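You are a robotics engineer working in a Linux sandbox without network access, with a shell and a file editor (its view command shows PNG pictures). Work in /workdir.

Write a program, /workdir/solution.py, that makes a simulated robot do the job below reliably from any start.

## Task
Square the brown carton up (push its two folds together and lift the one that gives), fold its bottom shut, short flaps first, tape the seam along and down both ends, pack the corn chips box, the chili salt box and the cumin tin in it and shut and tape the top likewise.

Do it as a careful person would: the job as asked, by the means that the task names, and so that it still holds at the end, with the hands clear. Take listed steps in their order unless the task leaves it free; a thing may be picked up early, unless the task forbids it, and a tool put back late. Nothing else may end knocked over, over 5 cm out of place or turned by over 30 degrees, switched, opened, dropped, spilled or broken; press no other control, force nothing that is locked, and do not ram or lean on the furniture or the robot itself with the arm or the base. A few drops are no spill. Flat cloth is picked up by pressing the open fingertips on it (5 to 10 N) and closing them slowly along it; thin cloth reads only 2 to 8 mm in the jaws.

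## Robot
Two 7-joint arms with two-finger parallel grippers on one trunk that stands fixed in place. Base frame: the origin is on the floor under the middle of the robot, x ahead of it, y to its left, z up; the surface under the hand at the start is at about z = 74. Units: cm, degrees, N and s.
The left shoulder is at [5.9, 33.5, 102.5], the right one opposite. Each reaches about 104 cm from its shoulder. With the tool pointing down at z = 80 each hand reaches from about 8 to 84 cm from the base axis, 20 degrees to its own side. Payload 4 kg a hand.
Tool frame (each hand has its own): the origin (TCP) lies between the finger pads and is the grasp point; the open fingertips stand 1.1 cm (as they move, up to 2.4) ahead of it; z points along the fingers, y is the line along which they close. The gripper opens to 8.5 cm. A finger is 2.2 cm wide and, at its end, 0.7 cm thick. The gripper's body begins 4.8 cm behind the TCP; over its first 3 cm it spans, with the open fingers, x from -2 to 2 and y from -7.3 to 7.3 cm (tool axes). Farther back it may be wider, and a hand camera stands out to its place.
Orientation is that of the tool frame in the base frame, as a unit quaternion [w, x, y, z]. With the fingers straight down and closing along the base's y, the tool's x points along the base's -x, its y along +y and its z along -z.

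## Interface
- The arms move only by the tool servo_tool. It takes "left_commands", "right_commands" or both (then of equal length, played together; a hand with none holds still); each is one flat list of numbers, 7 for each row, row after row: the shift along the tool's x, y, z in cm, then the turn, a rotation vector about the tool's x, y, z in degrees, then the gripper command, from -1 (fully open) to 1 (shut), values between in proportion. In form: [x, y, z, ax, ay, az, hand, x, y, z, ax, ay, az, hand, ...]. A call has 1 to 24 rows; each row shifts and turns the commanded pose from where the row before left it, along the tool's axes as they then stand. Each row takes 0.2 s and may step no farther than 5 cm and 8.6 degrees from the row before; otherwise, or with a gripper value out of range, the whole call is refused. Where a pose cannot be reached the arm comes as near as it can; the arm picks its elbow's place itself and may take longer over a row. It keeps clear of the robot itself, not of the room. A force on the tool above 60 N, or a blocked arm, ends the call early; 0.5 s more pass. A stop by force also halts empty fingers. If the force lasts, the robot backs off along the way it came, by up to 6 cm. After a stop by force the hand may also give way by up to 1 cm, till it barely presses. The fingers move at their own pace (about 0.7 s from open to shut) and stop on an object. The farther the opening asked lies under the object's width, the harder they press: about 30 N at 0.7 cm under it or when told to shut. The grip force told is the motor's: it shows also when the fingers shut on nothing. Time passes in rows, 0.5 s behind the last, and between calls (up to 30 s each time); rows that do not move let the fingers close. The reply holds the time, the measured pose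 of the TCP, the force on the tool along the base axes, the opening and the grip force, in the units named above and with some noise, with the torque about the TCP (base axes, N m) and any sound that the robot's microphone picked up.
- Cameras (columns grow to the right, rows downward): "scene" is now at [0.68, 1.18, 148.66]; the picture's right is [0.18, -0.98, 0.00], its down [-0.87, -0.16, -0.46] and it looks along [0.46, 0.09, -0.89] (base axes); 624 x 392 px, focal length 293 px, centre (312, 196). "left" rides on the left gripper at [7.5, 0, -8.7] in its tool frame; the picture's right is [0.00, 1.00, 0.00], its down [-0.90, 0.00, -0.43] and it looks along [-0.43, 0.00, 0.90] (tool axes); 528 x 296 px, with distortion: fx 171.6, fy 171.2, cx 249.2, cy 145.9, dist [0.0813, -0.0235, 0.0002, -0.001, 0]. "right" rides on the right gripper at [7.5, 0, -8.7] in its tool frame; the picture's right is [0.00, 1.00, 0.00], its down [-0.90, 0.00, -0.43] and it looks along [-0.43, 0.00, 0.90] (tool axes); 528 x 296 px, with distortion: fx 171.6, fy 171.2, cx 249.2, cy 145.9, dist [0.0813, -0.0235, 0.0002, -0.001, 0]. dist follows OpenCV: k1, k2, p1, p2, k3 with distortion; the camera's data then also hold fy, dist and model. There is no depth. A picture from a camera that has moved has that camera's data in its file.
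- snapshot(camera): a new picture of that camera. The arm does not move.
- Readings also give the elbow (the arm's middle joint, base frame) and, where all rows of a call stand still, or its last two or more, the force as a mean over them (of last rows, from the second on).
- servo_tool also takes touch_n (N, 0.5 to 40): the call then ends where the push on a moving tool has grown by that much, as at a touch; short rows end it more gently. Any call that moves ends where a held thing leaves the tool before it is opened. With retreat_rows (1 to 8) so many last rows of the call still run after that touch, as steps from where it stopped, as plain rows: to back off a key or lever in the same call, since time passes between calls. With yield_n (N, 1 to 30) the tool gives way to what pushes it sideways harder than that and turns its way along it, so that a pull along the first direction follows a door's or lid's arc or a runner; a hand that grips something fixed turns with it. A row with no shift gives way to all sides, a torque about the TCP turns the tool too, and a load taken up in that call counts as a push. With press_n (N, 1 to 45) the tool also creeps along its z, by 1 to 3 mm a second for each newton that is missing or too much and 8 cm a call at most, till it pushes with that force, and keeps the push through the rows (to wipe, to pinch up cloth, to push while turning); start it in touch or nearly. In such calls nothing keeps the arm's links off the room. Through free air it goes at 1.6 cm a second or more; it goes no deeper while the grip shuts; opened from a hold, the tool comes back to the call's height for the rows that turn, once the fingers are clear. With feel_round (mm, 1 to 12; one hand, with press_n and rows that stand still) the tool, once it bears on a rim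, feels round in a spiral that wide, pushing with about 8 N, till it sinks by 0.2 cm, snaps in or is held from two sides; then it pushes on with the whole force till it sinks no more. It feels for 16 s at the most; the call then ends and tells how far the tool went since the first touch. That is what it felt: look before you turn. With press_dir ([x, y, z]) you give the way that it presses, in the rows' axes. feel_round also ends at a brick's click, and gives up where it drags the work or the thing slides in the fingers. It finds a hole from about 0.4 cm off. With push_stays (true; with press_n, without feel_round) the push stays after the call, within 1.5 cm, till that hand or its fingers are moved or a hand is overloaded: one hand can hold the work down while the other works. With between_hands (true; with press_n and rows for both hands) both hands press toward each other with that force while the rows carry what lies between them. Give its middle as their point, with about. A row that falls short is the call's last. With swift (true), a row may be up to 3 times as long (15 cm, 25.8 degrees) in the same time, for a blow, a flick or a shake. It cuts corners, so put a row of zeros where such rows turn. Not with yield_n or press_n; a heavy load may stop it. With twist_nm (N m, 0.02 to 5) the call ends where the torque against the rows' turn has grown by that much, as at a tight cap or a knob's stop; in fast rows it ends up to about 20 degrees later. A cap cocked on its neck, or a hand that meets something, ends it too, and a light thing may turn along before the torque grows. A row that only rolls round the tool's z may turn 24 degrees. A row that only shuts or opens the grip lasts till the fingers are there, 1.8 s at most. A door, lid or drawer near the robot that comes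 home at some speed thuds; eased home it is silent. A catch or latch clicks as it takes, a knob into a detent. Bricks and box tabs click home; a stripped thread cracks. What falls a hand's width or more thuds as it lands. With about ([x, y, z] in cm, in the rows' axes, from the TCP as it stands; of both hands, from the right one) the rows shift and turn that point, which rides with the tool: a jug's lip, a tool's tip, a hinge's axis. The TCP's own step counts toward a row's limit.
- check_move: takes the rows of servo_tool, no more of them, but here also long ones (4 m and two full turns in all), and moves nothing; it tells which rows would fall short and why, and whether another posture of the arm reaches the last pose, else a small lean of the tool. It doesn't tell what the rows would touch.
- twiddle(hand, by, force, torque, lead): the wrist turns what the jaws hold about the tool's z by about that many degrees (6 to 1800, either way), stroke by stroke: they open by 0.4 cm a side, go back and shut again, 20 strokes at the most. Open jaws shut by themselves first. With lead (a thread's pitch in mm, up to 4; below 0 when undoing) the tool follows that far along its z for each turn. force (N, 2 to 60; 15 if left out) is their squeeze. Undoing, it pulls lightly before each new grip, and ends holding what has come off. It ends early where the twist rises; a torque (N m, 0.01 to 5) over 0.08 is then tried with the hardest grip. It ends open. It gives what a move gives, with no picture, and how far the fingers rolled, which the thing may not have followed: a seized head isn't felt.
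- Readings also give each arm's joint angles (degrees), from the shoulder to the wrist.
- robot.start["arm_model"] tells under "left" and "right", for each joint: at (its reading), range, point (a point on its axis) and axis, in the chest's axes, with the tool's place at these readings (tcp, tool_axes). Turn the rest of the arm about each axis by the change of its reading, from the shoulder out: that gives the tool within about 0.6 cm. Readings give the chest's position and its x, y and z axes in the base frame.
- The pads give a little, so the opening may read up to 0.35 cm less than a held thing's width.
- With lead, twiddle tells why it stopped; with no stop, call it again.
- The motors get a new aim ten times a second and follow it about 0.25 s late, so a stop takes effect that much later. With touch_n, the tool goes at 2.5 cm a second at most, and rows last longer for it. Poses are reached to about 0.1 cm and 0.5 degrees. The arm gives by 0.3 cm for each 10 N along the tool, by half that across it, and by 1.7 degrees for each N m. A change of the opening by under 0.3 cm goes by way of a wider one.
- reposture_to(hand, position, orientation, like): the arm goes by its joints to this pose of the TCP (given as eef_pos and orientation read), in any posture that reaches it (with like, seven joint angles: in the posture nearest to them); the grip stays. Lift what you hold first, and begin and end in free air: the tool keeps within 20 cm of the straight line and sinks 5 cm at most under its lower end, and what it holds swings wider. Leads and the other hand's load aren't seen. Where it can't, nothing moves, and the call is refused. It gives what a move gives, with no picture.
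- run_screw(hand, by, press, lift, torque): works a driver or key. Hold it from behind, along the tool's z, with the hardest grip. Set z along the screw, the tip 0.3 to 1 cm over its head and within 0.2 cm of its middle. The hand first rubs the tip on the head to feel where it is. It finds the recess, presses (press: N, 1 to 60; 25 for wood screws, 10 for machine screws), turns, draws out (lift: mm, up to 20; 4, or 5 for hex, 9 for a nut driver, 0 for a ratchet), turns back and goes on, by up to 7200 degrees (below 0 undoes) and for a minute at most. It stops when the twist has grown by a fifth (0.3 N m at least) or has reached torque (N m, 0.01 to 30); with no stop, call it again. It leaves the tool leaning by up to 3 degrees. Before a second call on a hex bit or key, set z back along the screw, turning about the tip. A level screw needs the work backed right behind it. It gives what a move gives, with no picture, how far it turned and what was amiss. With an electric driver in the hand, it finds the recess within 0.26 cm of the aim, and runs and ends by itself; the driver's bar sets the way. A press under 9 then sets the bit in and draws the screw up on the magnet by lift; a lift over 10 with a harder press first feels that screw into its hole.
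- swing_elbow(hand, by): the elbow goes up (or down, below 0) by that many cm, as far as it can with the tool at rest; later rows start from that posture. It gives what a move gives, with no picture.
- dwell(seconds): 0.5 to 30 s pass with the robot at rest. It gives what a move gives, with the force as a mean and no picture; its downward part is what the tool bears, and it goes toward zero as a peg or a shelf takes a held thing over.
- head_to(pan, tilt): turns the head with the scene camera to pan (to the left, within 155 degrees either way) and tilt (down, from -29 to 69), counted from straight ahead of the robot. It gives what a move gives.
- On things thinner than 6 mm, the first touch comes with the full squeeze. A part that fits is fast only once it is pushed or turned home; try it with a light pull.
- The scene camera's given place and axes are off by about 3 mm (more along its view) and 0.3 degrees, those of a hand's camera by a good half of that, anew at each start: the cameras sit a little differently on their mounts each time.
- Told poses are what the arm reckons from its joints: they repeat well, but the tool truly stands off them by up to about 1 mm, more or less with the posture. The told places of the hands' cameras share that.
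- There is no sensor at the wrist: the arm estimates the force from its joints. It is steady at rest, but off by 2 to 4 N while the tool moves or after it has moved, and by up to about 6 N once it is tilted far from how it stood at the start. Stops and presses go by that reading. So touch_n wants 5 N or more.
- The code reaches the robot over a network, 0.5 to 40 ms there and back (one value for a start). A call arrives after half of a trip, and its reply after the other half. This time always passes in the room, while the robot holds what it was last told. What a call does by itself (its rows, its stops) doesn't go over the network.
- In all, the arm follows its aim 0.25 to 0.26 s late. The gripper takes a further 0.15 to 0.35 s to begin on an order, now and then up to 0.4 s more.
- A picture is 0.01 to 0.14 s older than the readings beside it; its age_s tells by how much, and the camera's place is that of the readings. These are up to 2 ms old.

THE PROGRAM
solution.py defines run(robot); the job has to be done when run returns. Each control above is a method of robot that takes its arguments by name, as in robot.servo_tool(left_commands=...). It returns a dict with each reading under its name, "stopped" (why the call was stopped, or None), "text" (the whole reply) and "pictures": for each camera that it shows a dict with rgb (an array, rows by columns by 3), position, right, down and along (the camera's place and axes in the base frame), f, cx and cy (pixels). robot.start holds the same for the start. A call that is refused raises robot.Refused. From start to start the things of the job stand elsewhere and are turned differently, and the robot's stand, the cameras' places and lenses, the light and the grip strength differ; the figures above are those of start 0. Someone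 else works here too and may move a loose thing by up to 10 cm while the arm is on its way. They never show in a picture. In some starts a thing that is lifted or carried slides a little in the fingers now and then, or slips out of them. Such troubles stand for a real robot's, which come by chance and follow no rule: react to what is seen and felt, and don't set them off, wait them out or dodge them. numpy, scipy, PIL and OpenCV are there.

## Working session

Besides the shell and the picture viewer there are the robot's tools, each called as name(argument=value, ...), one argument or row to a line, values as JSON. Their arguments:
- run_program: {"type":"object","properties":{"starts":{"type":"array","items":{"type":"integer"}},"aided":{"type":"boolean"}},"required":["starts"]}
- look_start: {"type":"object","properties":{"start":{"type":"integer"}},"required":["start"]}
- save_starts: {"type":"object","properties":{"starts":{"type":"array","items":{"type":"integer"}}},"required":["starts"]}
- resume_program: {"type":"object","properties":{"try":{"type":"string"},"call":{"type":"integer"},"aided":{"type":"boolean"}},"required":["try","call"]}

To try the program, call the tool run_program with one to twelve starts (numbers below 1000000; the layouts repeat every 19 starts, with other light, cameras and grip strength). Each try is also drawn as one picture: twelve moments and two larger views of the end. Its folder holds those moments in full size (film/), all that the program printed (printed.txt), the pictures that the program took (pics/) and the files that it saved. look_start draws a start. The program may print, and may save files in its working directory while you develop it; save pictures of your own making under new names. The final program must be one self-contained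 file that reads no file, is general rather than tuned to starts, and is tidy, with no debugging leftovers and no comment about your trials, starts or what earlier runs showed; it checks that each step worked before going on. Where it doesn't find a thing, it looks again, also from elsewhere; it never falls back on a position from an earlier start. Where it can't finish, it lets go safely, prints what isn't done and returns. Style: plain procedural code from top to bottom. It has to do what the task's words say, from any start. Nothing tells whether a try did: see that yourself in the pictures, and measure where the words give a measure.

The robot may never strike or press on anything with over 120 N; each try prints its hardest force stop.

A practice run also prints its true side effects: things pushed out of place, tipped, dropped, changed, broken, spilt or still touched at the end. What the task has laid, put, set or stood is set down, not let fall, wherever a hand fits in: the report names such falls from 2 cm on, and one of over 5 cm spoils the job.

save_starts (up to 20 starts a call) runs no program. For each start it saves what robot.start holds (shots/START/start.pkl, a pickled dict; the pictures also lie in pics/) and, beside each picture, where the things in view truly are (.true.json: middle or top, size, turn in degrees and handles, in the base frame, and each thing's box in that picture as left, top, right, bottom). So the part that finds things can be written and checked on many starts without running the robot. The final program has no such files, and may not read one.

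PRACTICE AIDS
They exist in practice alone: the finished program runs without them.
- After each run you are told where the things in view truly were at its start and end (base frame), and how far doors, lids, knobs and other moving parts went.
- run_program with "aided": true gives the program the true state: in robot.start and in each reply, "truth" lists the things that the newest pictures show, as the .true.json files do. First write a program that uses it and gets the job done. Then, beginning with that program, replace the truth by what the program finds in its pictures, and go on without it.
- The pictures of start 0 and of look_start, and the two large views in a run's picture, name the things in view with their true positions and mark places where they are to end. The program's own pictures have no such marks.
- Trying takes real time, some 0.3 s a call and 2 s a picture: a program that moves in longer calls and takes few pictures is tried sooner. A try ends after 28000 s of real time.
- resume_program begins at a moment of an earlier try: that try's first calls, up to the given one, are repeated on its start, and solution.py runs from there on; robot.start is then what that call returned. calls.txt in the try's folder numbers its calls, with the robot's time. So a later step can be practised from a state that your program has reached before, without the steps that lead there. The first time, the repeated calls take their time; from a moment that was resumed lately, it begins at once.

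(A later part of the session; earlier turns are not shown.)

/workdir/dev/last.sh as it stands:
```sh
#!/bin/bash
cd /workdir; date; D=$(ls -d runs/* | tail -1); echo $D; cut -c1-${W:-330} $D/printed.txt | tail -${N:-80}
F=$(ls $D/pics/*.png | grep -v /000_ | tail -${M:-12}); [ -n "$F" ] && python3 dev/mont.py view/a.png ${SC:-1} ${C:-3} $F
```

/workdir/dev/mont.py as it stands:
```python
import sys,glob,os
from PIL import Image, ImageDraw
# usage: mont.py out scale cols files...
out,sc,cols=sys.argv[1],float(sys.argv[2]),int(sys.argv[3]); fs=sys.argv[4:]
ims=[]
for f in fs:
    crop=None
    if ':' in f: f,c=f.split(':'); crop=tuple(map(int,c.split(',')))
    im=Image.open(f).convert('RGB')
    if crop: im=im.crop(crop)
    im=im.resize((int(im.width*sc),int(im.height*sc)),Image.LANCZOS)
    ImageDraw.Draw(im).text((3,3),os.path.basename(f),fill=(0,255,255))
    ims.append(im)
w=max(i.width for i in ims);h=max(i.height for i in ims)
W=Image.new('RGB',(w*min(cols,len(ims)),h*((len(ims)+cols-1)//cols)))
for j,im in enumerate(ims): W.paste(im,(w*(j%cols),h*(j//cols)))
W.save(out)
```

run_program(
  starts=[0],
  aided=true,
)

```text
start 0: the program crashed; ended at 18 s after 12 calls; force stops 0; side effects: tape gun is still touched; picture: runs/009_start0/film.png
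truly, at the start (base frame, cm): brown carton middle [39.3, -9.0, 74.2], turned -102.0 degrees; corn chips box middle [27.6, 12.2, 76.0], turned -76.0 degrees; brown carton inside top [35.0, -8.1, 81.8], turned -102.0 degrees; chili salt box middle [40.7, 17.2, 75.8], turned 5.0 degrees; cumin tin middle [50.2, 10.6, 75.9], turned -141.0 degrees; brown carton back top flap middle [44.9, -25.5, 75.1], turned to 0.0 degrees (shut 90.0, open 0.0); brown carton back wall middle [36.2, -23.7, 75.1], turned to 178.0 degrees (shut 90.0, open 0.0); brown carton front top flap middle [48.0, -10.9, 74.2], turned to 0.0 degrees (shut 90.0, open 0.0); brown carton left top flap middle [48.4, -7.4, 74.8], turned to 0.0 degrees (shut 90.0, open 0.0); brown carton left wall middle [40.1, -5.6, 74.8], turned to 2.0 degrees (shut 90.0, open 0.0); brown carton back bottom flap middle [27.5, -21.8, 75.1], turned to 0.0 degrees (shut 90.0, open 0.0); brown carton front bottom flap middle [30.7, -7.2, 74.2], turned to 0.0 degrees (shut 90.0, open 0.0); red tape gun middle [47.4, -52.3, 76.9], turned 25.0 degrees; carton leaflet middle [75.8, -6.7, 87.3], turned -99.0 degrees; brown carton left bottom flap middle [31.8, -3.8, 74.8], turned to 0.0 degrees (shut 90.0, open 0.0)
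truly, at the end (base frame, cm): brown carton middle [39.3, -9.0, 74.2], turned -102.0 degrees; corn chips box middle [27.6, 12.2, 76.0], turned -76.0 degrees; brown carton inside top [35.0, -8.1, 81.8], turned -102.0 degrees; chili salt box middle [40.7, 17.2, 75.8], turned 5.0 degrees; cumin tin middle [50.2, 10.6, 75.9], turned -141.0 degrees; red tape gun middle [48.6, -25.4, 106.8], turned 37.0 degrees; brown carton back top flap middle [44.9, -25.5, 75.1], turned to 0.0 degrees (shut 90.0, open 0.0); brown carton back wall middle [36.2, -23.7, 75.1], turned to 178.0 degrees (shut 90.0, open 0.0); brown carton left wall middle [40.1, -5.6, 74.8], turned to 2.0 degrees (shut 90.0, open 0.0); brown carton left top flap middle [48.4, -7.4, 74.8], turned to 0.0 degrees (shut 90.0, open 0.0); brown carton left bottom flap middle [31.8, -3.8, 74.8], turned to 0.0 degrees (shut 90.0, open 0.0); brown carton front top flap middle [48.0, -10.9, 74.2], turned to 0.0 degrees (shut 90.0, open 0.0); brown carton back bottom flap middle [27.5, -21.8, 75.1], turned to 0.0 degrees (shut 90.0, open 0.0); carton leaflet middle [75.8, -6.7, 87.3], turned -99.0 degrees; brown carton front bottom flap middle [30.7, -7.2, 74.2], turned to 0.0 degrees (shut 90.0, open 0.0)
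truly, parts that move: brown carton back top flap turns from 90 (shut) to 0 (open) degrees: 0 at the start, 0 to 0 on the way, 0 at the end; brown carton back wall turns from 90 (shut) to 0 (open) degrees: 178 at the start, 178 to 178 on the way, 178 at the end; brown carton front top flap turns from 90 (shut) to 0 (open) degrees: 0 at the start, 0 to 0 on the way, 0 at the end; brown carton left top flap turns from 90 (shut) to 0 (open) degrees: 0 at the start, 0 to 0 on the way, 0 at the end; brown carton left wall turns from 90 (shut) to 0 (open) degrees: 2 at the start, 2 to 2 on the way, 2 at the end; brown carton back bottom flap turns from 90 (shut) to 0 (open) degrees: 0 at the start, 0 to 0 on the way, 0 at the end; brown carton front bottom flap turns from 90 (shut) to 0 (open) degrees: 0 at the start, 0 to 0 on the way, 0 at the end; brown carton left bottom flap turns from 90 (shut) to 0 (open) degrees: 0 at the start, 0 to 0 on the way, 0 at the end
0.3 F [ 2.2  0.1 -1.3] T [0.12 0.48 0.13] w 5.52 0.1 q [-86  56 -40 120 -43  11 128] el [  8. -68. 126.]
grip t 8.7 stop None []
    left [49.55 22.28 98.06] err [-0.01  0.    0.  ] 0.1 F [-1.3 -1.2 -0.2] T [ 0.12 -0.28 -0.09] w 8.53 0.0 q [-14  28 -42  90  20  70 148] el [ 25.  38. 140.]
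    right [ 43.76 -55.99  77.18] err [-0.01 -0.01 -0.02] 0.2 F [ 2.3 -1.6 -0.7] T [0.2  0.63 0.15] w 2.2 30.1 q [-86  56 -40 120 -43  11 128] el [  8. -67. 126.]
lift t 11.3 stop None []
    left [49.56 22.27 98.06] err [ 0.   -0.01  0.  ] 0.0 F [ 0.1 -1.2 -0.2] T [0.22 0.06 0.1 ] w 8.53 0.2 q [-14  28 -42  90  20  70 148] el [ 25.  38. 140.]
    right [ 43.76 -55.99  87.16] err [-0.01 -0.01 -0.04] 0.4 F [ 2.5  1.2 -7.9] T [0.09 0.48 0.16] w 2.2 30.6 q [-82  37 -34 119 -43  29 118] el [  9. -58. 137.]
{'name': 'red tape gun', 'centre': [47.5, -52.2, 86.5], 'size': [30.7, 12.5, 5.8], 'yaw': 25.0, 'tilt': 5, 'foot_top_z': [82.2, 90.8], 'handles': [[39.8, -57.7, 87.4]]}
up t 17.4 stop None []
    left [49.56 22.26 98.06] err [ 0.   -0.02  0.  ] 0.0 F [ 0.  -0.9 -1.2] T [ 0.18  0.   -0.05] w 8.53 0.0 q [-14  28 -42  90  20  70 148] el [ 25.  38. 140.]
    right [ 45.52 -27.48 110.61] err [ 0.   -0.06  0.02] 0.1 F [-0.4  1.  -5. ] T [0.03 0.41 0.14] w 2.2 30.0 q [-34  25 -13  88 -42  96 -26] el [ 20. -43. 141.]
{'name': 'red tape gun', 'centre': [48.6, -25.4, 106.8], 'size': [30.7, 12.5, 5.8], 'yaw': 37.0, 'tilt': 94, 'foot_top_z': [90.1, 123.5], 'handles': [[43.9, -28.4, 114.5]]}
want centre [ 48.73 -25.59 106.96]
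w [ 0.42 -0.91  0.  ]
Traceback (most recent call last):
  File "solution.py", line 159, in run
    p,R=lookat(o1+side*19+2*Z,o1+2*Z,Z); repost('left',p,R); show('look'); snap('left')
                                         ~~~~~~^^^^^^^^^^^^
  File "solution.py", line 112, in repost
    S.last=S.robot.reposture_to(hand=h,position=[float(v) for v in p],orientation=Rquat(R),like=[float(v) for v in q])
           ~~~~~~~~~~~~~~~~~~~~^^^^^^^^^^^^^^^^^^^^^^^^^^^^^^^^^^^^^^^^^^^^^^^^^^^^^^^^^^^^^^^^^^^^^^^^^^^^^^^^^^^^^^^
Refused: it found no way there; nothing moved
```

```bash
N=40 SC=1.2 C=3 /workdir/dev/last.sh
```

```text
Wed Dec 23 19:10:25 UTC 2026
runs/009_start0
repost right want [-83.  29. -34. 116. -41.  37. 111.] err 0.0 got [-83.  30. -34. 116. -40.  37. 111.] None []
at t 6.3 stop None []
    left [49.55 22.28 98.06] err [-0.01  0.    0.  ] 0.1 F [-1.7 -1.4 -1.2] T [ 0.13 -0.31 -0.04] w 8.53 0.0 q [-14  28 -42  90  20  70 148] el [ 25.  38. 140.]
    right [ 43.77 -55.94  77.17] err [ 0.    0.04 -0.03] 0.3 F [ 2.2  0.1 -1.3] T [0.12 0.48 0.13] w 5.52 0.1 q [-86  56 -40 120 -43  11 128] el [  8. -68. 126.]
grip t 8.7 stop None []
    left [49.55 22.28 98.06] err [-0.01  0.    0.  ] 0.1 F [-1.3 -1.2 -0.2] T [ 0.12 -0.28 -0.09] w 8.53 0.0 q [-14  28 -42  90  20  70 148] el [ 25.  38. 140.]
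    right [ 43.76 -55.99  77.18] err [-0.01 -0.01 -0.02] 0.2 F [ 2.3 -1.6 -0.7] T [0.2  0.63 0.15] w 2.2 30.1 q [-86  56 -40 120 -43  11 128] el [  8. -67. 126.]
lift t 11.3 stop None []
    left [49.56 22.27 98.06] err [ 0.   -0.01  0.  ] 0.0 F [ 0.1 -1.2 -0.2] T [0.22 0.06 0.1 ] w 8.53 0.2 q [-14  28 -42  90  20  70 148] el [ 25.  38. 140.]
    right [ 43.76 -55.99  87.16] err [-0.01 -0.01 -0.04] 0.4 F [ 2.5  1.2 -7.9] T [0.09 0.48 0.16] w 2.2 30.6 q [-82  37 -34 119 -43  29 118] el [  9. -58. 137.]
{'name': 'red tape gun', 'centre': [47.5, -52.2, 86.5], 'size': [30.7, 12.5, 5.8], 'yaw': 25.0, 'tilt': 5, 'foot_top_z': [82.2, 90.8], 'handles': [[39.8, -57.7, 87.4]]}
up t 17.4 stop None []
    left [49.56 22.26 98.06] err [ 0.   -0.02  0.  ] 0.0 F [ 0.  -0.9 -1.2] T [ 0.18  0.   -0.05] w 8.53 0.0 q [-14  28 -42  90  20  70 148] el [ 25.  38. 140.]
    right [ 45.52 -27.48 110.61] err [ 0.   -0.06  0.02] 0.1 F [-0.4  1.  -5. ] T [0.03 0.41 0.14] w 2.2 30.0 q [-34  25 -13  88 -42  96 -26] el [ 20. -43. 141.]
{'name': 'red tape gun', 'centre': [48.6, -25.4, 106.8], 'size': [30.7, 12.5, 5.8], 'yaw': 37.0, 'tilt': 94, 'foot_top_z': [90.1, 123.5], 'handles': [[43.9, -28.4, 114.5]]}
want centre [ 48.73 -25.59 106.96]
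w [ 0.42 -0.91  0.  ]
Traceback (most recent call last):
  File "solution.py", line 159, in run
    p,R=lookat(o1+side*19+2*Z,o1+2*Z,Z); repost('left',p,R); show('look'); snap('left')
                                         ~~~~~~^^^^^^^^^^^^
  File "solution.py", line 112, in repost
    S.last=S.robot.reposture_to(hand=h,position=[float(v) for v in p],orientation=Rquat(R),like=[float(v) for v in q])
           ~~~~~~~~~~~~~~~~~~~~^^^^^^^^^^^^^^^^^^^^^^^^^^^^^^^^^^^^^^^^^^^^^^^^^^^^^^^^^^^^^^^^^^^^^^^^^^^^^^^^^^^^^^^
Refused: it found no way there; nothing moved
```

View /workdir/view/a.png

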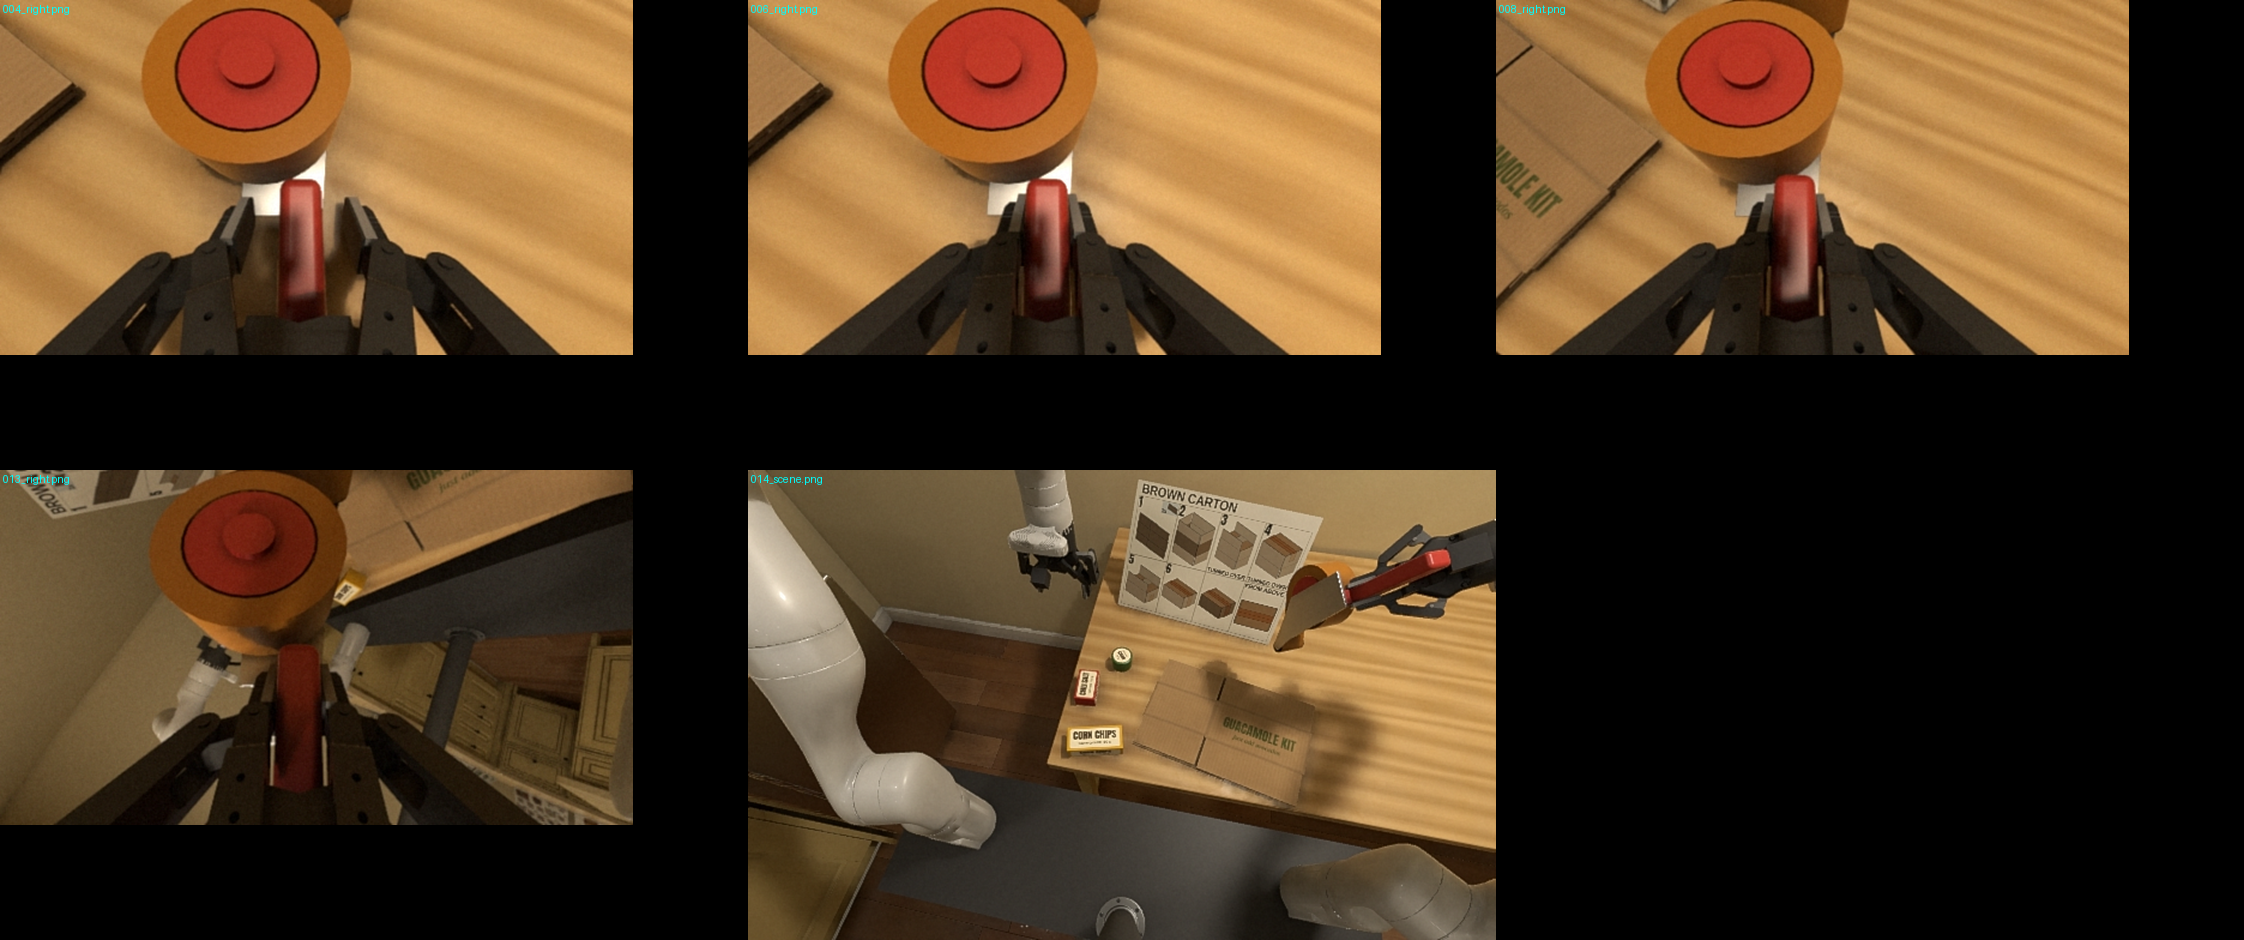

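```bash
cd /workdir && ls && ls dev runs && cat dev/lib1.py
```

```text
dev
pics
runs
shots
solution.py
start0
view
dev:
e1.py
e2.py
e3.py
e4.py
e5.py
last.sh
lib0.py
lib1.py
mont.py
t.py
vis.py

runs:
002_start0
003_start0
004_start0
005_start0
006_start0
007_start0
008_start0
009_start0
import numpy as np, time, json
from scipy.spatial.transform import Rotation as Rot
np.set_printoptions(precision=2, suppress=True, linewidth=200)
class S: pass
HANDS=('left','right')
def quatR(q): return Rot.from_quat([q[1],q[2],q[3],q[0]]).as_matrix()
def Rquat(R):
    q=Rot.from_matrix(R).as_quat(); return [float(q[3]),float(q[0]),float(q[1]),float(q[2])]
def unit(v):
    v=np.asarray(v,float); return v/np.linalg.norm(v)
def rot(axis,deg):
    x,y,z=unit(axis); a=np.radians(deg); K=np.array([[0,-z,y],[z,0,-x],[-y,x,0]])
    return np.eye(3)+np.sin(a)*K+(1-np.cos(a))*K@K
def frame(z,x):
    z=unit(z); x=np.asarray(x,float); x=unit(x-z*(x@z)); return np.column_stack([x,np.cross(z,x),z])
def sind(a): return np.sin(np.radians(a))
def cosd(a): return np.cos(np.radians(a))
X,Y,Z=np.eye(3)
DOWN=frame(-Z,-X)
MODEL={'left': {'at': [-14.03, 28.22, -42.28, 89.91, 19.82, 69.54, 148.12], 'range': [[-175.0, 175.0], [-126.0, 126.0], [-175.0, 175.0], [2.0, 145.0], [-175.0, 175.0], [-117.0, 117.0], [-175.0, 175.0]], 'point': [[6.0, 33.0, -12.84], [5.87, 33.52, 0.0], [15.37, 36.55, 18.54], [24.77, 38.42, 37.28], [41.11, 27.56, 30.22], [49.54, 22.31, 26.53], [49.54, 22.28, 9.78]], 'axis': [[0.0, 0.0, -1.0], [-0.2425, 0.9702, 0.0], [0.4588, 0.1147, 0.8811], [0.3957, 0.8615, -0.3182], [0.7963, -0.4944, -0.3484], [0.5273, 0.8497, -0.0003], [0.0008, -0.0009, -1.0]], 'slides': [False, False, False, False, False, False, False], 'tcp': [49.55, 22.27, -4.42], 'tool_axes': [[-1.0, -0.001, -0.0008], [-0.001, 1.0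, -0.0009], [0.0008, -0.0009, -1.0]]}, 'right': {'at': [-23.83, 31.7, -56.92, 90.94, 27.53, 72.38, 142.33], 'range': [[-175.0, 175.0], [-126.0, 126.0], [-175.0, 175.0], [2.0, 145.0], [-175.0, 175.0], [-117.0, 117.0], [-175.0, 175.0]], 'point': [[6.0, -33.0, -12.84], [5.78, -33.49, 0.0], [15.64, -38.54, 17.9], [25.48, -42.5, 36.08], [40.94, -29.87, 30.09], [48.94, -23.68, 26.91], [48.96, -23.66, 10.16]], 'axis': [[0.0, 0.0, 1.0], [0.4039, 0.9148, 0.0], [-0.4807, 0.2123, -0.8508], [-0.4316, 0.7873, 0.4403], [-0.7553, -0.5823, 0.3007], [-0.6107, 0.7919, -0.0006], [-0.002, -0.0008, 1.0]], 'slides': [False, False, False, False, False, False, False], 'tcp': [48.99, -23.65, -4.04], 'tool_axes': [[-1.0, 0.0006, -0.002], [0.0006, 1.0, 0.0008], [0.002, 0.0008, -1.0]]}}
CHEST=np.array([0,0,102.48])
def fk(h,q,full=False):
    m=MODEL[h]; R=np.eye(3); t=np.zeros(3); P=[];A=[]
    for i in range(7):
        p=np.array(m['point'][i])+CHEST; a=np.array(m['axis'][i])
        P.append(R@p+t); A.append(R@unit(a))
        Ri=rot(a,q[i]-m['at'][i]); t=R@(p-Ri@p)+t; R=R@Ri
    p=R@(np.array(m['tcp'])+CHEST)+t; Rt=R@np.array(m['tool_axes']).T
    return (p,Rt,np.array(P),np.array(A)) if full else (p,Rt)
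def ik(h,p,R,q0,elbow=None,n=60):
    q=np.array(q0,float); lo,hi=np.array(MODEL[h]['range']).T
    for it in range(n):
        pc,Rc,P,A=fk(h,q,True)
        e=np.r_[p-pc,20*Rot.from_matrix(R@Rc.T).as_rotvec()]
        J=np.vstack([np.cross(A,pc-P).T,20*A.T])
        Ji=J.T@np.linalg.inv(J@J.T+0.5*np.eye(6))
        dq=Ji@e
        if elbow is not None and it<n-10:
            Je=np.cross(A,P[3]-P).T; Je[:,3:]=0
            N=np.linalg.svd(J)[2][-1]; d=Je@N
            dq=dq+N*np.clip(0.5*d@(elbow-P[3])/(d@d+50),-.2,.2)
        dq*=min(1,0.4/(np.abs(dq).max()+1e-9))
        q=q+np.degrees(dq)
        if np.abs(dq).max()<1e-4: break
    pc,Rc=fk(h,q); err=np.linalg.norm(p-pc)+20*Rot.from_matrix(R@Rc.T).magnitude()
    return q,err
def best_q(h,p,R,elbow=None,seeds=None):
    s=1 if h=='left' else -1
    if elbow is None: elbow=np.array([15,s*60,135])
    lo,hi=np.array(MODEL[h]['range']).T
    q,err=ik(h,p,R,seeds if seeds is not None else MODEL[h]['at'],elbow)
    out=[]
    for qq in (q, q+np.array([0,0,0,0,180,-2*q[5],180])):
        qq=(qq+180)%360-180
        out.append((min((qq-lo).min(),(hi-qq).min()),qq))
    return out,err
def init(robot):
    S.robot=robot; S.last=robot.start
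    S.grip={h:float(np.clip(1-2*robot.start[h+'_grip_width']/8.5,-1,1)) for h in HANDS}
    for h in S.grip:
        if robot.start[h+'_gripper_force']>8: S.grip[h]=1.0
        if S.grip[h]<-0.97: S.grip[h]=-1.0
    S.cmd={h:pose(h) for h in HANDS}
def pose(h): return np.array(S.last[h+'_eef_pos'],float), quatR(S.last[h+'_orientation'])
def force(h): return np.array(S.last[h+'_force'],float)
def joints(h): return np.array(S.last[h+'_joint angles'],float)
def notes():
    return [l[:250] for l in S.last['text'].split('\n') if not l.startswith(('left_','right_','time','chest','head','truth')) and 'joints allow' not in l]
def show(tag=''):
    r=S.last
    print(tag,'t',r['time'],'stop',r['stopped'],notes())
    for h in HANDS:
        p,R=pose(h); print('   ',h,p,'err',p-S.cmd[h][0],round(np.degrees(Rot.from_matrix(R.T@S.cmd[h][1]).magnitude()),1),'F',force(h),'T',np.array(r[h+'_torque']),'w',r[h+'_grip_width'],r[h+'_gripper_force'],'q',np.round(joints(h)).astype(int),'el',np.round(r[h+'_elbow']))
def go(left=None,right=None,step=4.0,turn=7.0,hold=0,**kw):
    ways={h:w for h,w in(('left',left),('right',right)) if w is not None}
    n=max(len(w) for w in ways.values())
    cur={h:S.cmd[h] for h in ways}
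    path={h:[] for h in ways}
    for i in range(n):
        tg={}; k=1
        for h,w in ways.items():
            p,R,g=(tuple(w[min(i,len(w)-1)])+(None,None))[:3]
            p=cur[h][0] if p is None else np.asarray(p,float); R=cur[h][1] if R is None else R
            if g is not None: S.grip[h]=g
            rv=Rot.from_matrix(cur[h][1].T@R).as_rotvec()
            k=max(k,int(np.ceil(np.linalg.norm(p-cur[h][0])/step-1e-6)),int(np.ceil(np.degrees(np.linalg.norm(rv))/turn-1e-6)))
            tg[h]=(p,R,rv)
        for h in ways:
            p,R,rv=tg[h]; p0,R0=cur[h]
            for j in range(1,k+1): path[h].append((p0+(p-p0)*j/k,R0@Rot.from_rotvec(rv*j/k).as_matrix(),S.grip[h]))
            cur[h]=(p,R)
    for h in ways: path[h]+= [path[h][-1]]*hold
    N=len(next(iter(path.values())))
    for a in range(0,N,24):
        args={}
        for h in ways:
            rows=[]
            for p,R,g in path[h][a:a+24]:
                p0,R0=S.cmd[h]
                rows+=list(R0.T@(p-p0))+list(Rot.from_matrix(R0.T@R).as_rotvec(degrees=True))+[g]
                S.cmd[h]=(p,R)
            args[h+'_commands']=[float(v) for v in rows]
        S.last=S.robot.servo_tool(**args,**kw)
        if S.last['stopped'] or 'out of reach' in S.last['text']:
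            print('  !!',S.last['stopped'],notes())
            for h in ways: S.cmd[h]=pose(h)
            break
    return S.last
def repost(h,p,R,elbow=None,flip=None):
    out,err=best_q(h,np.asarray(p,float),R,elbow)
    m,q=max(out,key=lambda o:o[0]) if flip is None else out[flip]
    S.last=S.robot.reposture_to(hand=h,position=[float(v) for v in p],orientation=Rquat(R),like=[float(v) for v in q])
    S.cmd[h]=(np.asarray(p,float),R)
    print('repost',h,'want',np.round(q),'err',round(err,2),'got',np.round(joints(h)),S.last['stopped'],notes())
def snap(c):
    r=S.robot.snapshot(camera=c); S.shot=r; return r['pictures'][c]
def wait(s):
    S.last=S.robot.dwell(seconds=s)
def T(name,r=None):
    for t in (r or S.last).get('truth',[]):
        if t['name']==name: return t
def carton(tag=''):
    s=[];c=''
    for t in S.last.get('truth',[]):
        n=t['name']
        if n=='brown carton': c=f"c {t['centre']} yaw {t['yaw']} tilt {t['tilt']} |"
        elif 'now' in t:
            w=n.split()[2:]
            s.append((w[1][0]+(w[0][0] if w[0]!='back' else 'k').upper())+f"{t['now']:.0f}")
    print(tag,f"t{S.last['time']}",c,' '.join(sorted(s)),'| FL',force('left'),'FR',force('right'),notes() or '')
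def lookat(cam,target,x):
    """tool pose that puts the hand camera at cam, looking at target, tool x roughly along x"""
    C=frame(np.asarray(target,float)-cam,x)
    R=C@rot(Y,25.5)
    return np.asarray(cam,float)-R@np.array([7.5,0,-8.7]),R
def gunframe(m,phi):
    a=-Z*cosd(phi)+m*sind(phi); b=-Z*sind(phi)-m*cosd(phi); return np.column_stack([a,b,np.cross(a,b)])
def gungrip(al,ga=-19.5,gw=0.0):
    return np.array([ga,3.25,gw]),frame([sind(al),0,-cosd(al)],[cosd(al),0,sind(al)])
```

```bash
cd /workdir && cat dev/e2.py && echo ------- && cat dev/e4.py && echo ------- && cat dev/e5.py && echo ------ && cat dev/last.sh dev/mont.py dev/vis.py
```

```text
def run(robot):
    init(robot)
    t=T('brown carton'); c=np.array(t['centre']); c[2]=74; a=np.radians(t['yaw']); u=np.array([np.cos(a),np.sin(a),0]); v=np.cross(Z,u)
    RL=frame(-Z*cosd(3)+u*sind(3),-u); RR=frame(-Z*cosd(3)-u*sind(3),u)
    def tcp(p,R,x=-1.1): return p-R@np.array([x,0,1.1])
    A=c-11.2*u; C=c+26.2*u; B=c+11*u
    repost('left',tcp(A-1.5*u+15*Z,RL),RL); repost('right',tcp(C+1.5*u+15*Z,RR),RR)
    hl=hr=0.25
    go(left=[(tcp(A-1.5*u+hl*Z,RL),RL,-1)],right=[(tcp(C+1.5*u+hr*Z,RR),RR,-1)],step=2); show('down'); carton()
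    go(left=[(tcp(A+0.0*u+hl*Z,RL),RL,-1)],right=[(tcp(C+0*u+hr*Z,RR),RR,-1)],step=0.3); carton('touch')
    for d in(.3,.6,.9,1.2):
        go(right=[(tcp(C-d*u+hr*Z,RR),RR,-1)],step=0.15,hold=2); carton(f'push {d}')
        if force('right')@u>6: break
    for th in [5,10,15,20,30,45,60,75,90]:
        q=np.radians(th); p=B+u*(15*np.cos(q)+0.2-d+0.5*np.sin(q))+Z*(15*np.sin(q)-min(1.5,th/20))
        if th==30:
            RL2=frame(-Z*cosd(20)+u*sind(20),-u); go(left=[(tcp(A+(2.2*sind(20)+.1)*Z,RL2),RL2)],turn=3); carton('tilt')
        go(right=[(tcp(p,RR),RR,-1)],step=0.6); carton(f'th {th}')
        if th in(20,60,90): snap('scene')
    show('sq')
    go(right=[(tcp(p+6*u,RR),RR,-1)],step=0.6); carton('rel')
    for i in range(3):
        wait(2); carton('wait')
    snap('scene')
-------
def run(robot):
    init(robot)
    t=T('brown carton'); c=np.array(t['centre']); c[2]=74; a=np.radians(t['yaw']); u=np.array([np.cos(a),np.sin(a),0]); v=np.cross(Z,u)
    A=c-11.2*u; B=c+11*u
    RL=frame(-Z*cosd(41)+u*sind(41),-v)
    def ltip(p): return p-RL[:,2]*2.4
    tl=14
    RR=frame(-Z*cosd(tl)-u*sind(tl),-v)
    def hook(th,down=0):
        C=B+u*(15*cosd(th)+0.3)+Z*(15*sind(th)+0.75-down)
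        o=RR[:,1]*np.sign(RR[:,1]@u)
        return C+RR[:,2]*8.5*np.tan(np.radians(tl))-RR[:,2]*1.1-o*4.25
    repost('left',ltip(A-2*u+12*Z),RL)
    repost('right',hook(43)+2*u+10*Z,RR)
    go(left=[(None,None,1)],hold=3)
    go(left=[(ltip(A-2*u+0.7*Z),RL),(ltip(A-0.5*u+0.7*Z),RL)],right=[(hook(43,-.6)+2*u,RR),(hook(43,-.6),RR)],step=1.5); carton('in'); show()
    for th in(55,70,85,97):
        go(right=[(hook(th-7,-.5),RR),(hook(th,-.5 if th<90 else 0),RR)],step=.8); carton(f'{th}')
    snap('scene')
    go(right=[(hook(100,0.3),RR)],step=.3); carton('press')
    go(left=[(ltip(A-4*u+2*Z),RL),(ltip(A-12*u+20*Z),RL)],step=2); carton('left off'); snap('scene')
    for mx in(125,145,160):
        pass
    for th in(110,120,130):
        go(right=[(hook(th-5,.3),RR),(hook(th,.3),RR)],step=.8); carton(f'{th}')
    snap('scene')
    for th in(120,110,100,90,80,70):
        go(right=[(hook(th+5,.2),RR),(hook(th,.2 if th>95 else -.5),RR)],step=.8); carton(f'{th}')
    go(right=[(hook(70)+5*u+5*Z,RR)],step=1); carton('off'); wait(3); carton('off')
    snap('scene')
-------
def run(robot):
    init(robot)
    t=T('red tape gun'); a=np.radians(t['yaw']); ga=np.array([np.cos(a),np.sin(a),0]); gb=np.cross(Z,ga)
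    G0=np.column_stack([ga,gb,Z]); o=np.array(t['centre'])+14.15*ga-5.05*gb
    g,Rg=gungrip(40,-19.0,0.3)
    def hand(o,G): return (o+G@g,G@Rg)
    p,R=hand(o,G0)
    repost('right',p+15*Z,R)
    go(right=[(p+6*Z,R,-0.3),(p,R)],step=2); show('at'); snap('right')
    go(right=[(None,None,1)],hold=5); show('grip'); snap('right')
    go(right=[(p+10*Z,R)],step=1.5,hold=3); show('lift'); print(T('red tape gun')); snap('right')
    m=np.array([cosd(205),sind(205),0])
    o1=np.array([50,-25,92])
    go(right=[hand(o1,gunframe(m,-25))],step=2.5,turn=5,hold=3); show('up'); print(T('red tape gun')); snap('right')
    G=gunframe(m,-25)
    print('want centre',o1+G@np.array([-14.15,5.05,0]))
    snap('scene')
    side=-G[:,2]
    print('w',G[:,2])
    p,R=lookat(o1+side*19+2*Z,o1+2*Z,Z); repost('left',p,R); show('look'); snap('left')
    p,R=lookat(o1+side*13-m*13+2*Z,o1+2*Z,Z); go(left=[(p,R)]); show('look'); snap('left')
------
#!/bin/bash
cd /workdir; date; D=$(ls -d runs/* | tail -1); echo $D; cut -c1-${W:-330} $D/printed.txt | tail -${N:-80}
F=$(ls $D/pics/*.png | grep -v /000_ | tail -${M:-12}); [ -n "$F" ] && python3 dev/mont.py view/a.png ${SC:-1} ${C:-3} $F
import sys,glob,os
from PIL import Image, ImageDraw
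# usage: mont.py out scale cols files...
out,sc,cols=sys.argv[1],float(sys.argv[2]),int(sys.argv[3]); fs=sys.argv[4:]
ims=[]
for f in fs:
    crop=None
    if ':' in f: f,c=f.split(':'); crop=tuple(map(int,c.split(',')))
    im=Image.open(f).convert('RGB')
    if crop: im=im.crop(crop)
    im=im.resize((int(im.width*sc),int(im.height*sc)),Image.LANCZOS)
    ImageDraw.Draw(im).text((3,3),os.path.basename(f),fill=(0,255,255))
    ims.append(im)
w=max(i.width for i in ims);h=max(i.height for i in ims)
W=Image.new('RGB',(w*min(cols,len(ims)),h*((len(ims)+cols-1)//cols)))
for j,im in enumerate(ims): W.paste(im,(w*(j%cols),h*(j//cols)))
W.save(out)
import numpy as np, json, cv2
from PIL import Image
def load(f):
    c=json.load(open(f.replace('.png','.json'))); c={k:(np.array(v) if isinstance(v,list) else v) for k,v in c.items()}
    c['rgb']=np.array(Image.open(f).convert('RGB')); return c
def project(c,P):
    d=np.asarray(P,float)-c['position']; z=d@c['along']; x=d@c['right']/z; y=d@c['down']/z
    if 'dist' in c:
        k1,k2,p1,p2,k3=c['dist']; r=x*x+y*y; s=1+k1*r+k2*r*r+k3*r**3
        x,y=x*s+2*p1*x*y+p2*(r+2*x*x), y*s+p1*(r+2*y*y)+2*p2*x*y
        x=np.where(r>4.0,99,x)
    x=np.where(z>0,x,99)
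    return np.stack([c['cx']+c['f']*x,c['cy']+c.get('fy',c['f'])*y],-1)
def ray(c,uv):
    K=np.array([[c['f'],0,c['cx']],[0,c.get('fy',c['f']),c['cy']],[0,0,1.]])
    x,y=cv2.undistortPointsIter(np.array([[uv]],float),K,c.get('dist',np.zeros(5)),None,None,(3,50,1e-9))[0,0]
    d=c['along']+x*c['right']+y*c['down']; return d/np.linalg.norm(d)
def ortho(c,o,a,b,ra,rb,s=20,grid=0):
    """plane through o spanned by a (columns) and b (up)"""
    A=np.arange(ra[0],ra[1],1/s); B=np.arange(rb[1],rb[0],-1/s)
    P=np.asarray(o)+A[None,:,None]*np.asarray(a)+B[:,None,None]*np.asarray(b)
    uv=project(c,P).astype(np.float32)
    im=cv2.remap(c['rgb'],uv[...,0],uv[...,1],cv2.INTER_CUBIC)
    if grid:
        ov=im.copy()
        for x in range(int(np.ceil(ra[0])),int(ra[1])+1):
            if x%grid==0:
                cv2.line(ov,(int((x-ra[0])*s),0),(int((x-ra[0])*s),im.shape[0]),(0,255,255),1); cv2.putText(im,str(x),(int((x-ra[0])*s)+2,12),0,.4,(0,255,255))
        for y in range(int(np.ceil(rb[0])),int(rb[1])+1):
            if y%grid==0:
                cv2.line(ov,(0,int((rb[1]-y)*s)),(im.shape[1],int((rb[1]-y)*s)),(0,255,255),1); cv2.putText(im,str(y),(2,int((rb[1]-y)*s)-2),0,.4,(0,255,255))
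        im=cv2.addWeighted(im,.8,ov,.2,0)
    return im
def save(f,ims,cols=1,gamma=1):
    h=max(i.shape[0] for i in ims); w=max(i.shape[1] for i in ims)
    W=np.zeros((h*((len(ims)+cols-1)//cols),w*min(cols,len(ims)),3),np.uint8)
    for j,i in enumerate(ims):
        if i.ndim==2: i=np.dstack([i]*3)
        W[h*(j//cols):h*(j//cols)+i.shape[0],w*(j%cols):w*(j%cols)+i.shape[1]]=i
    if gamma!=1: W=(255*(W/255.)**gamma).astype(np.uint8)
    Image.fromarray(W).save(f)
```

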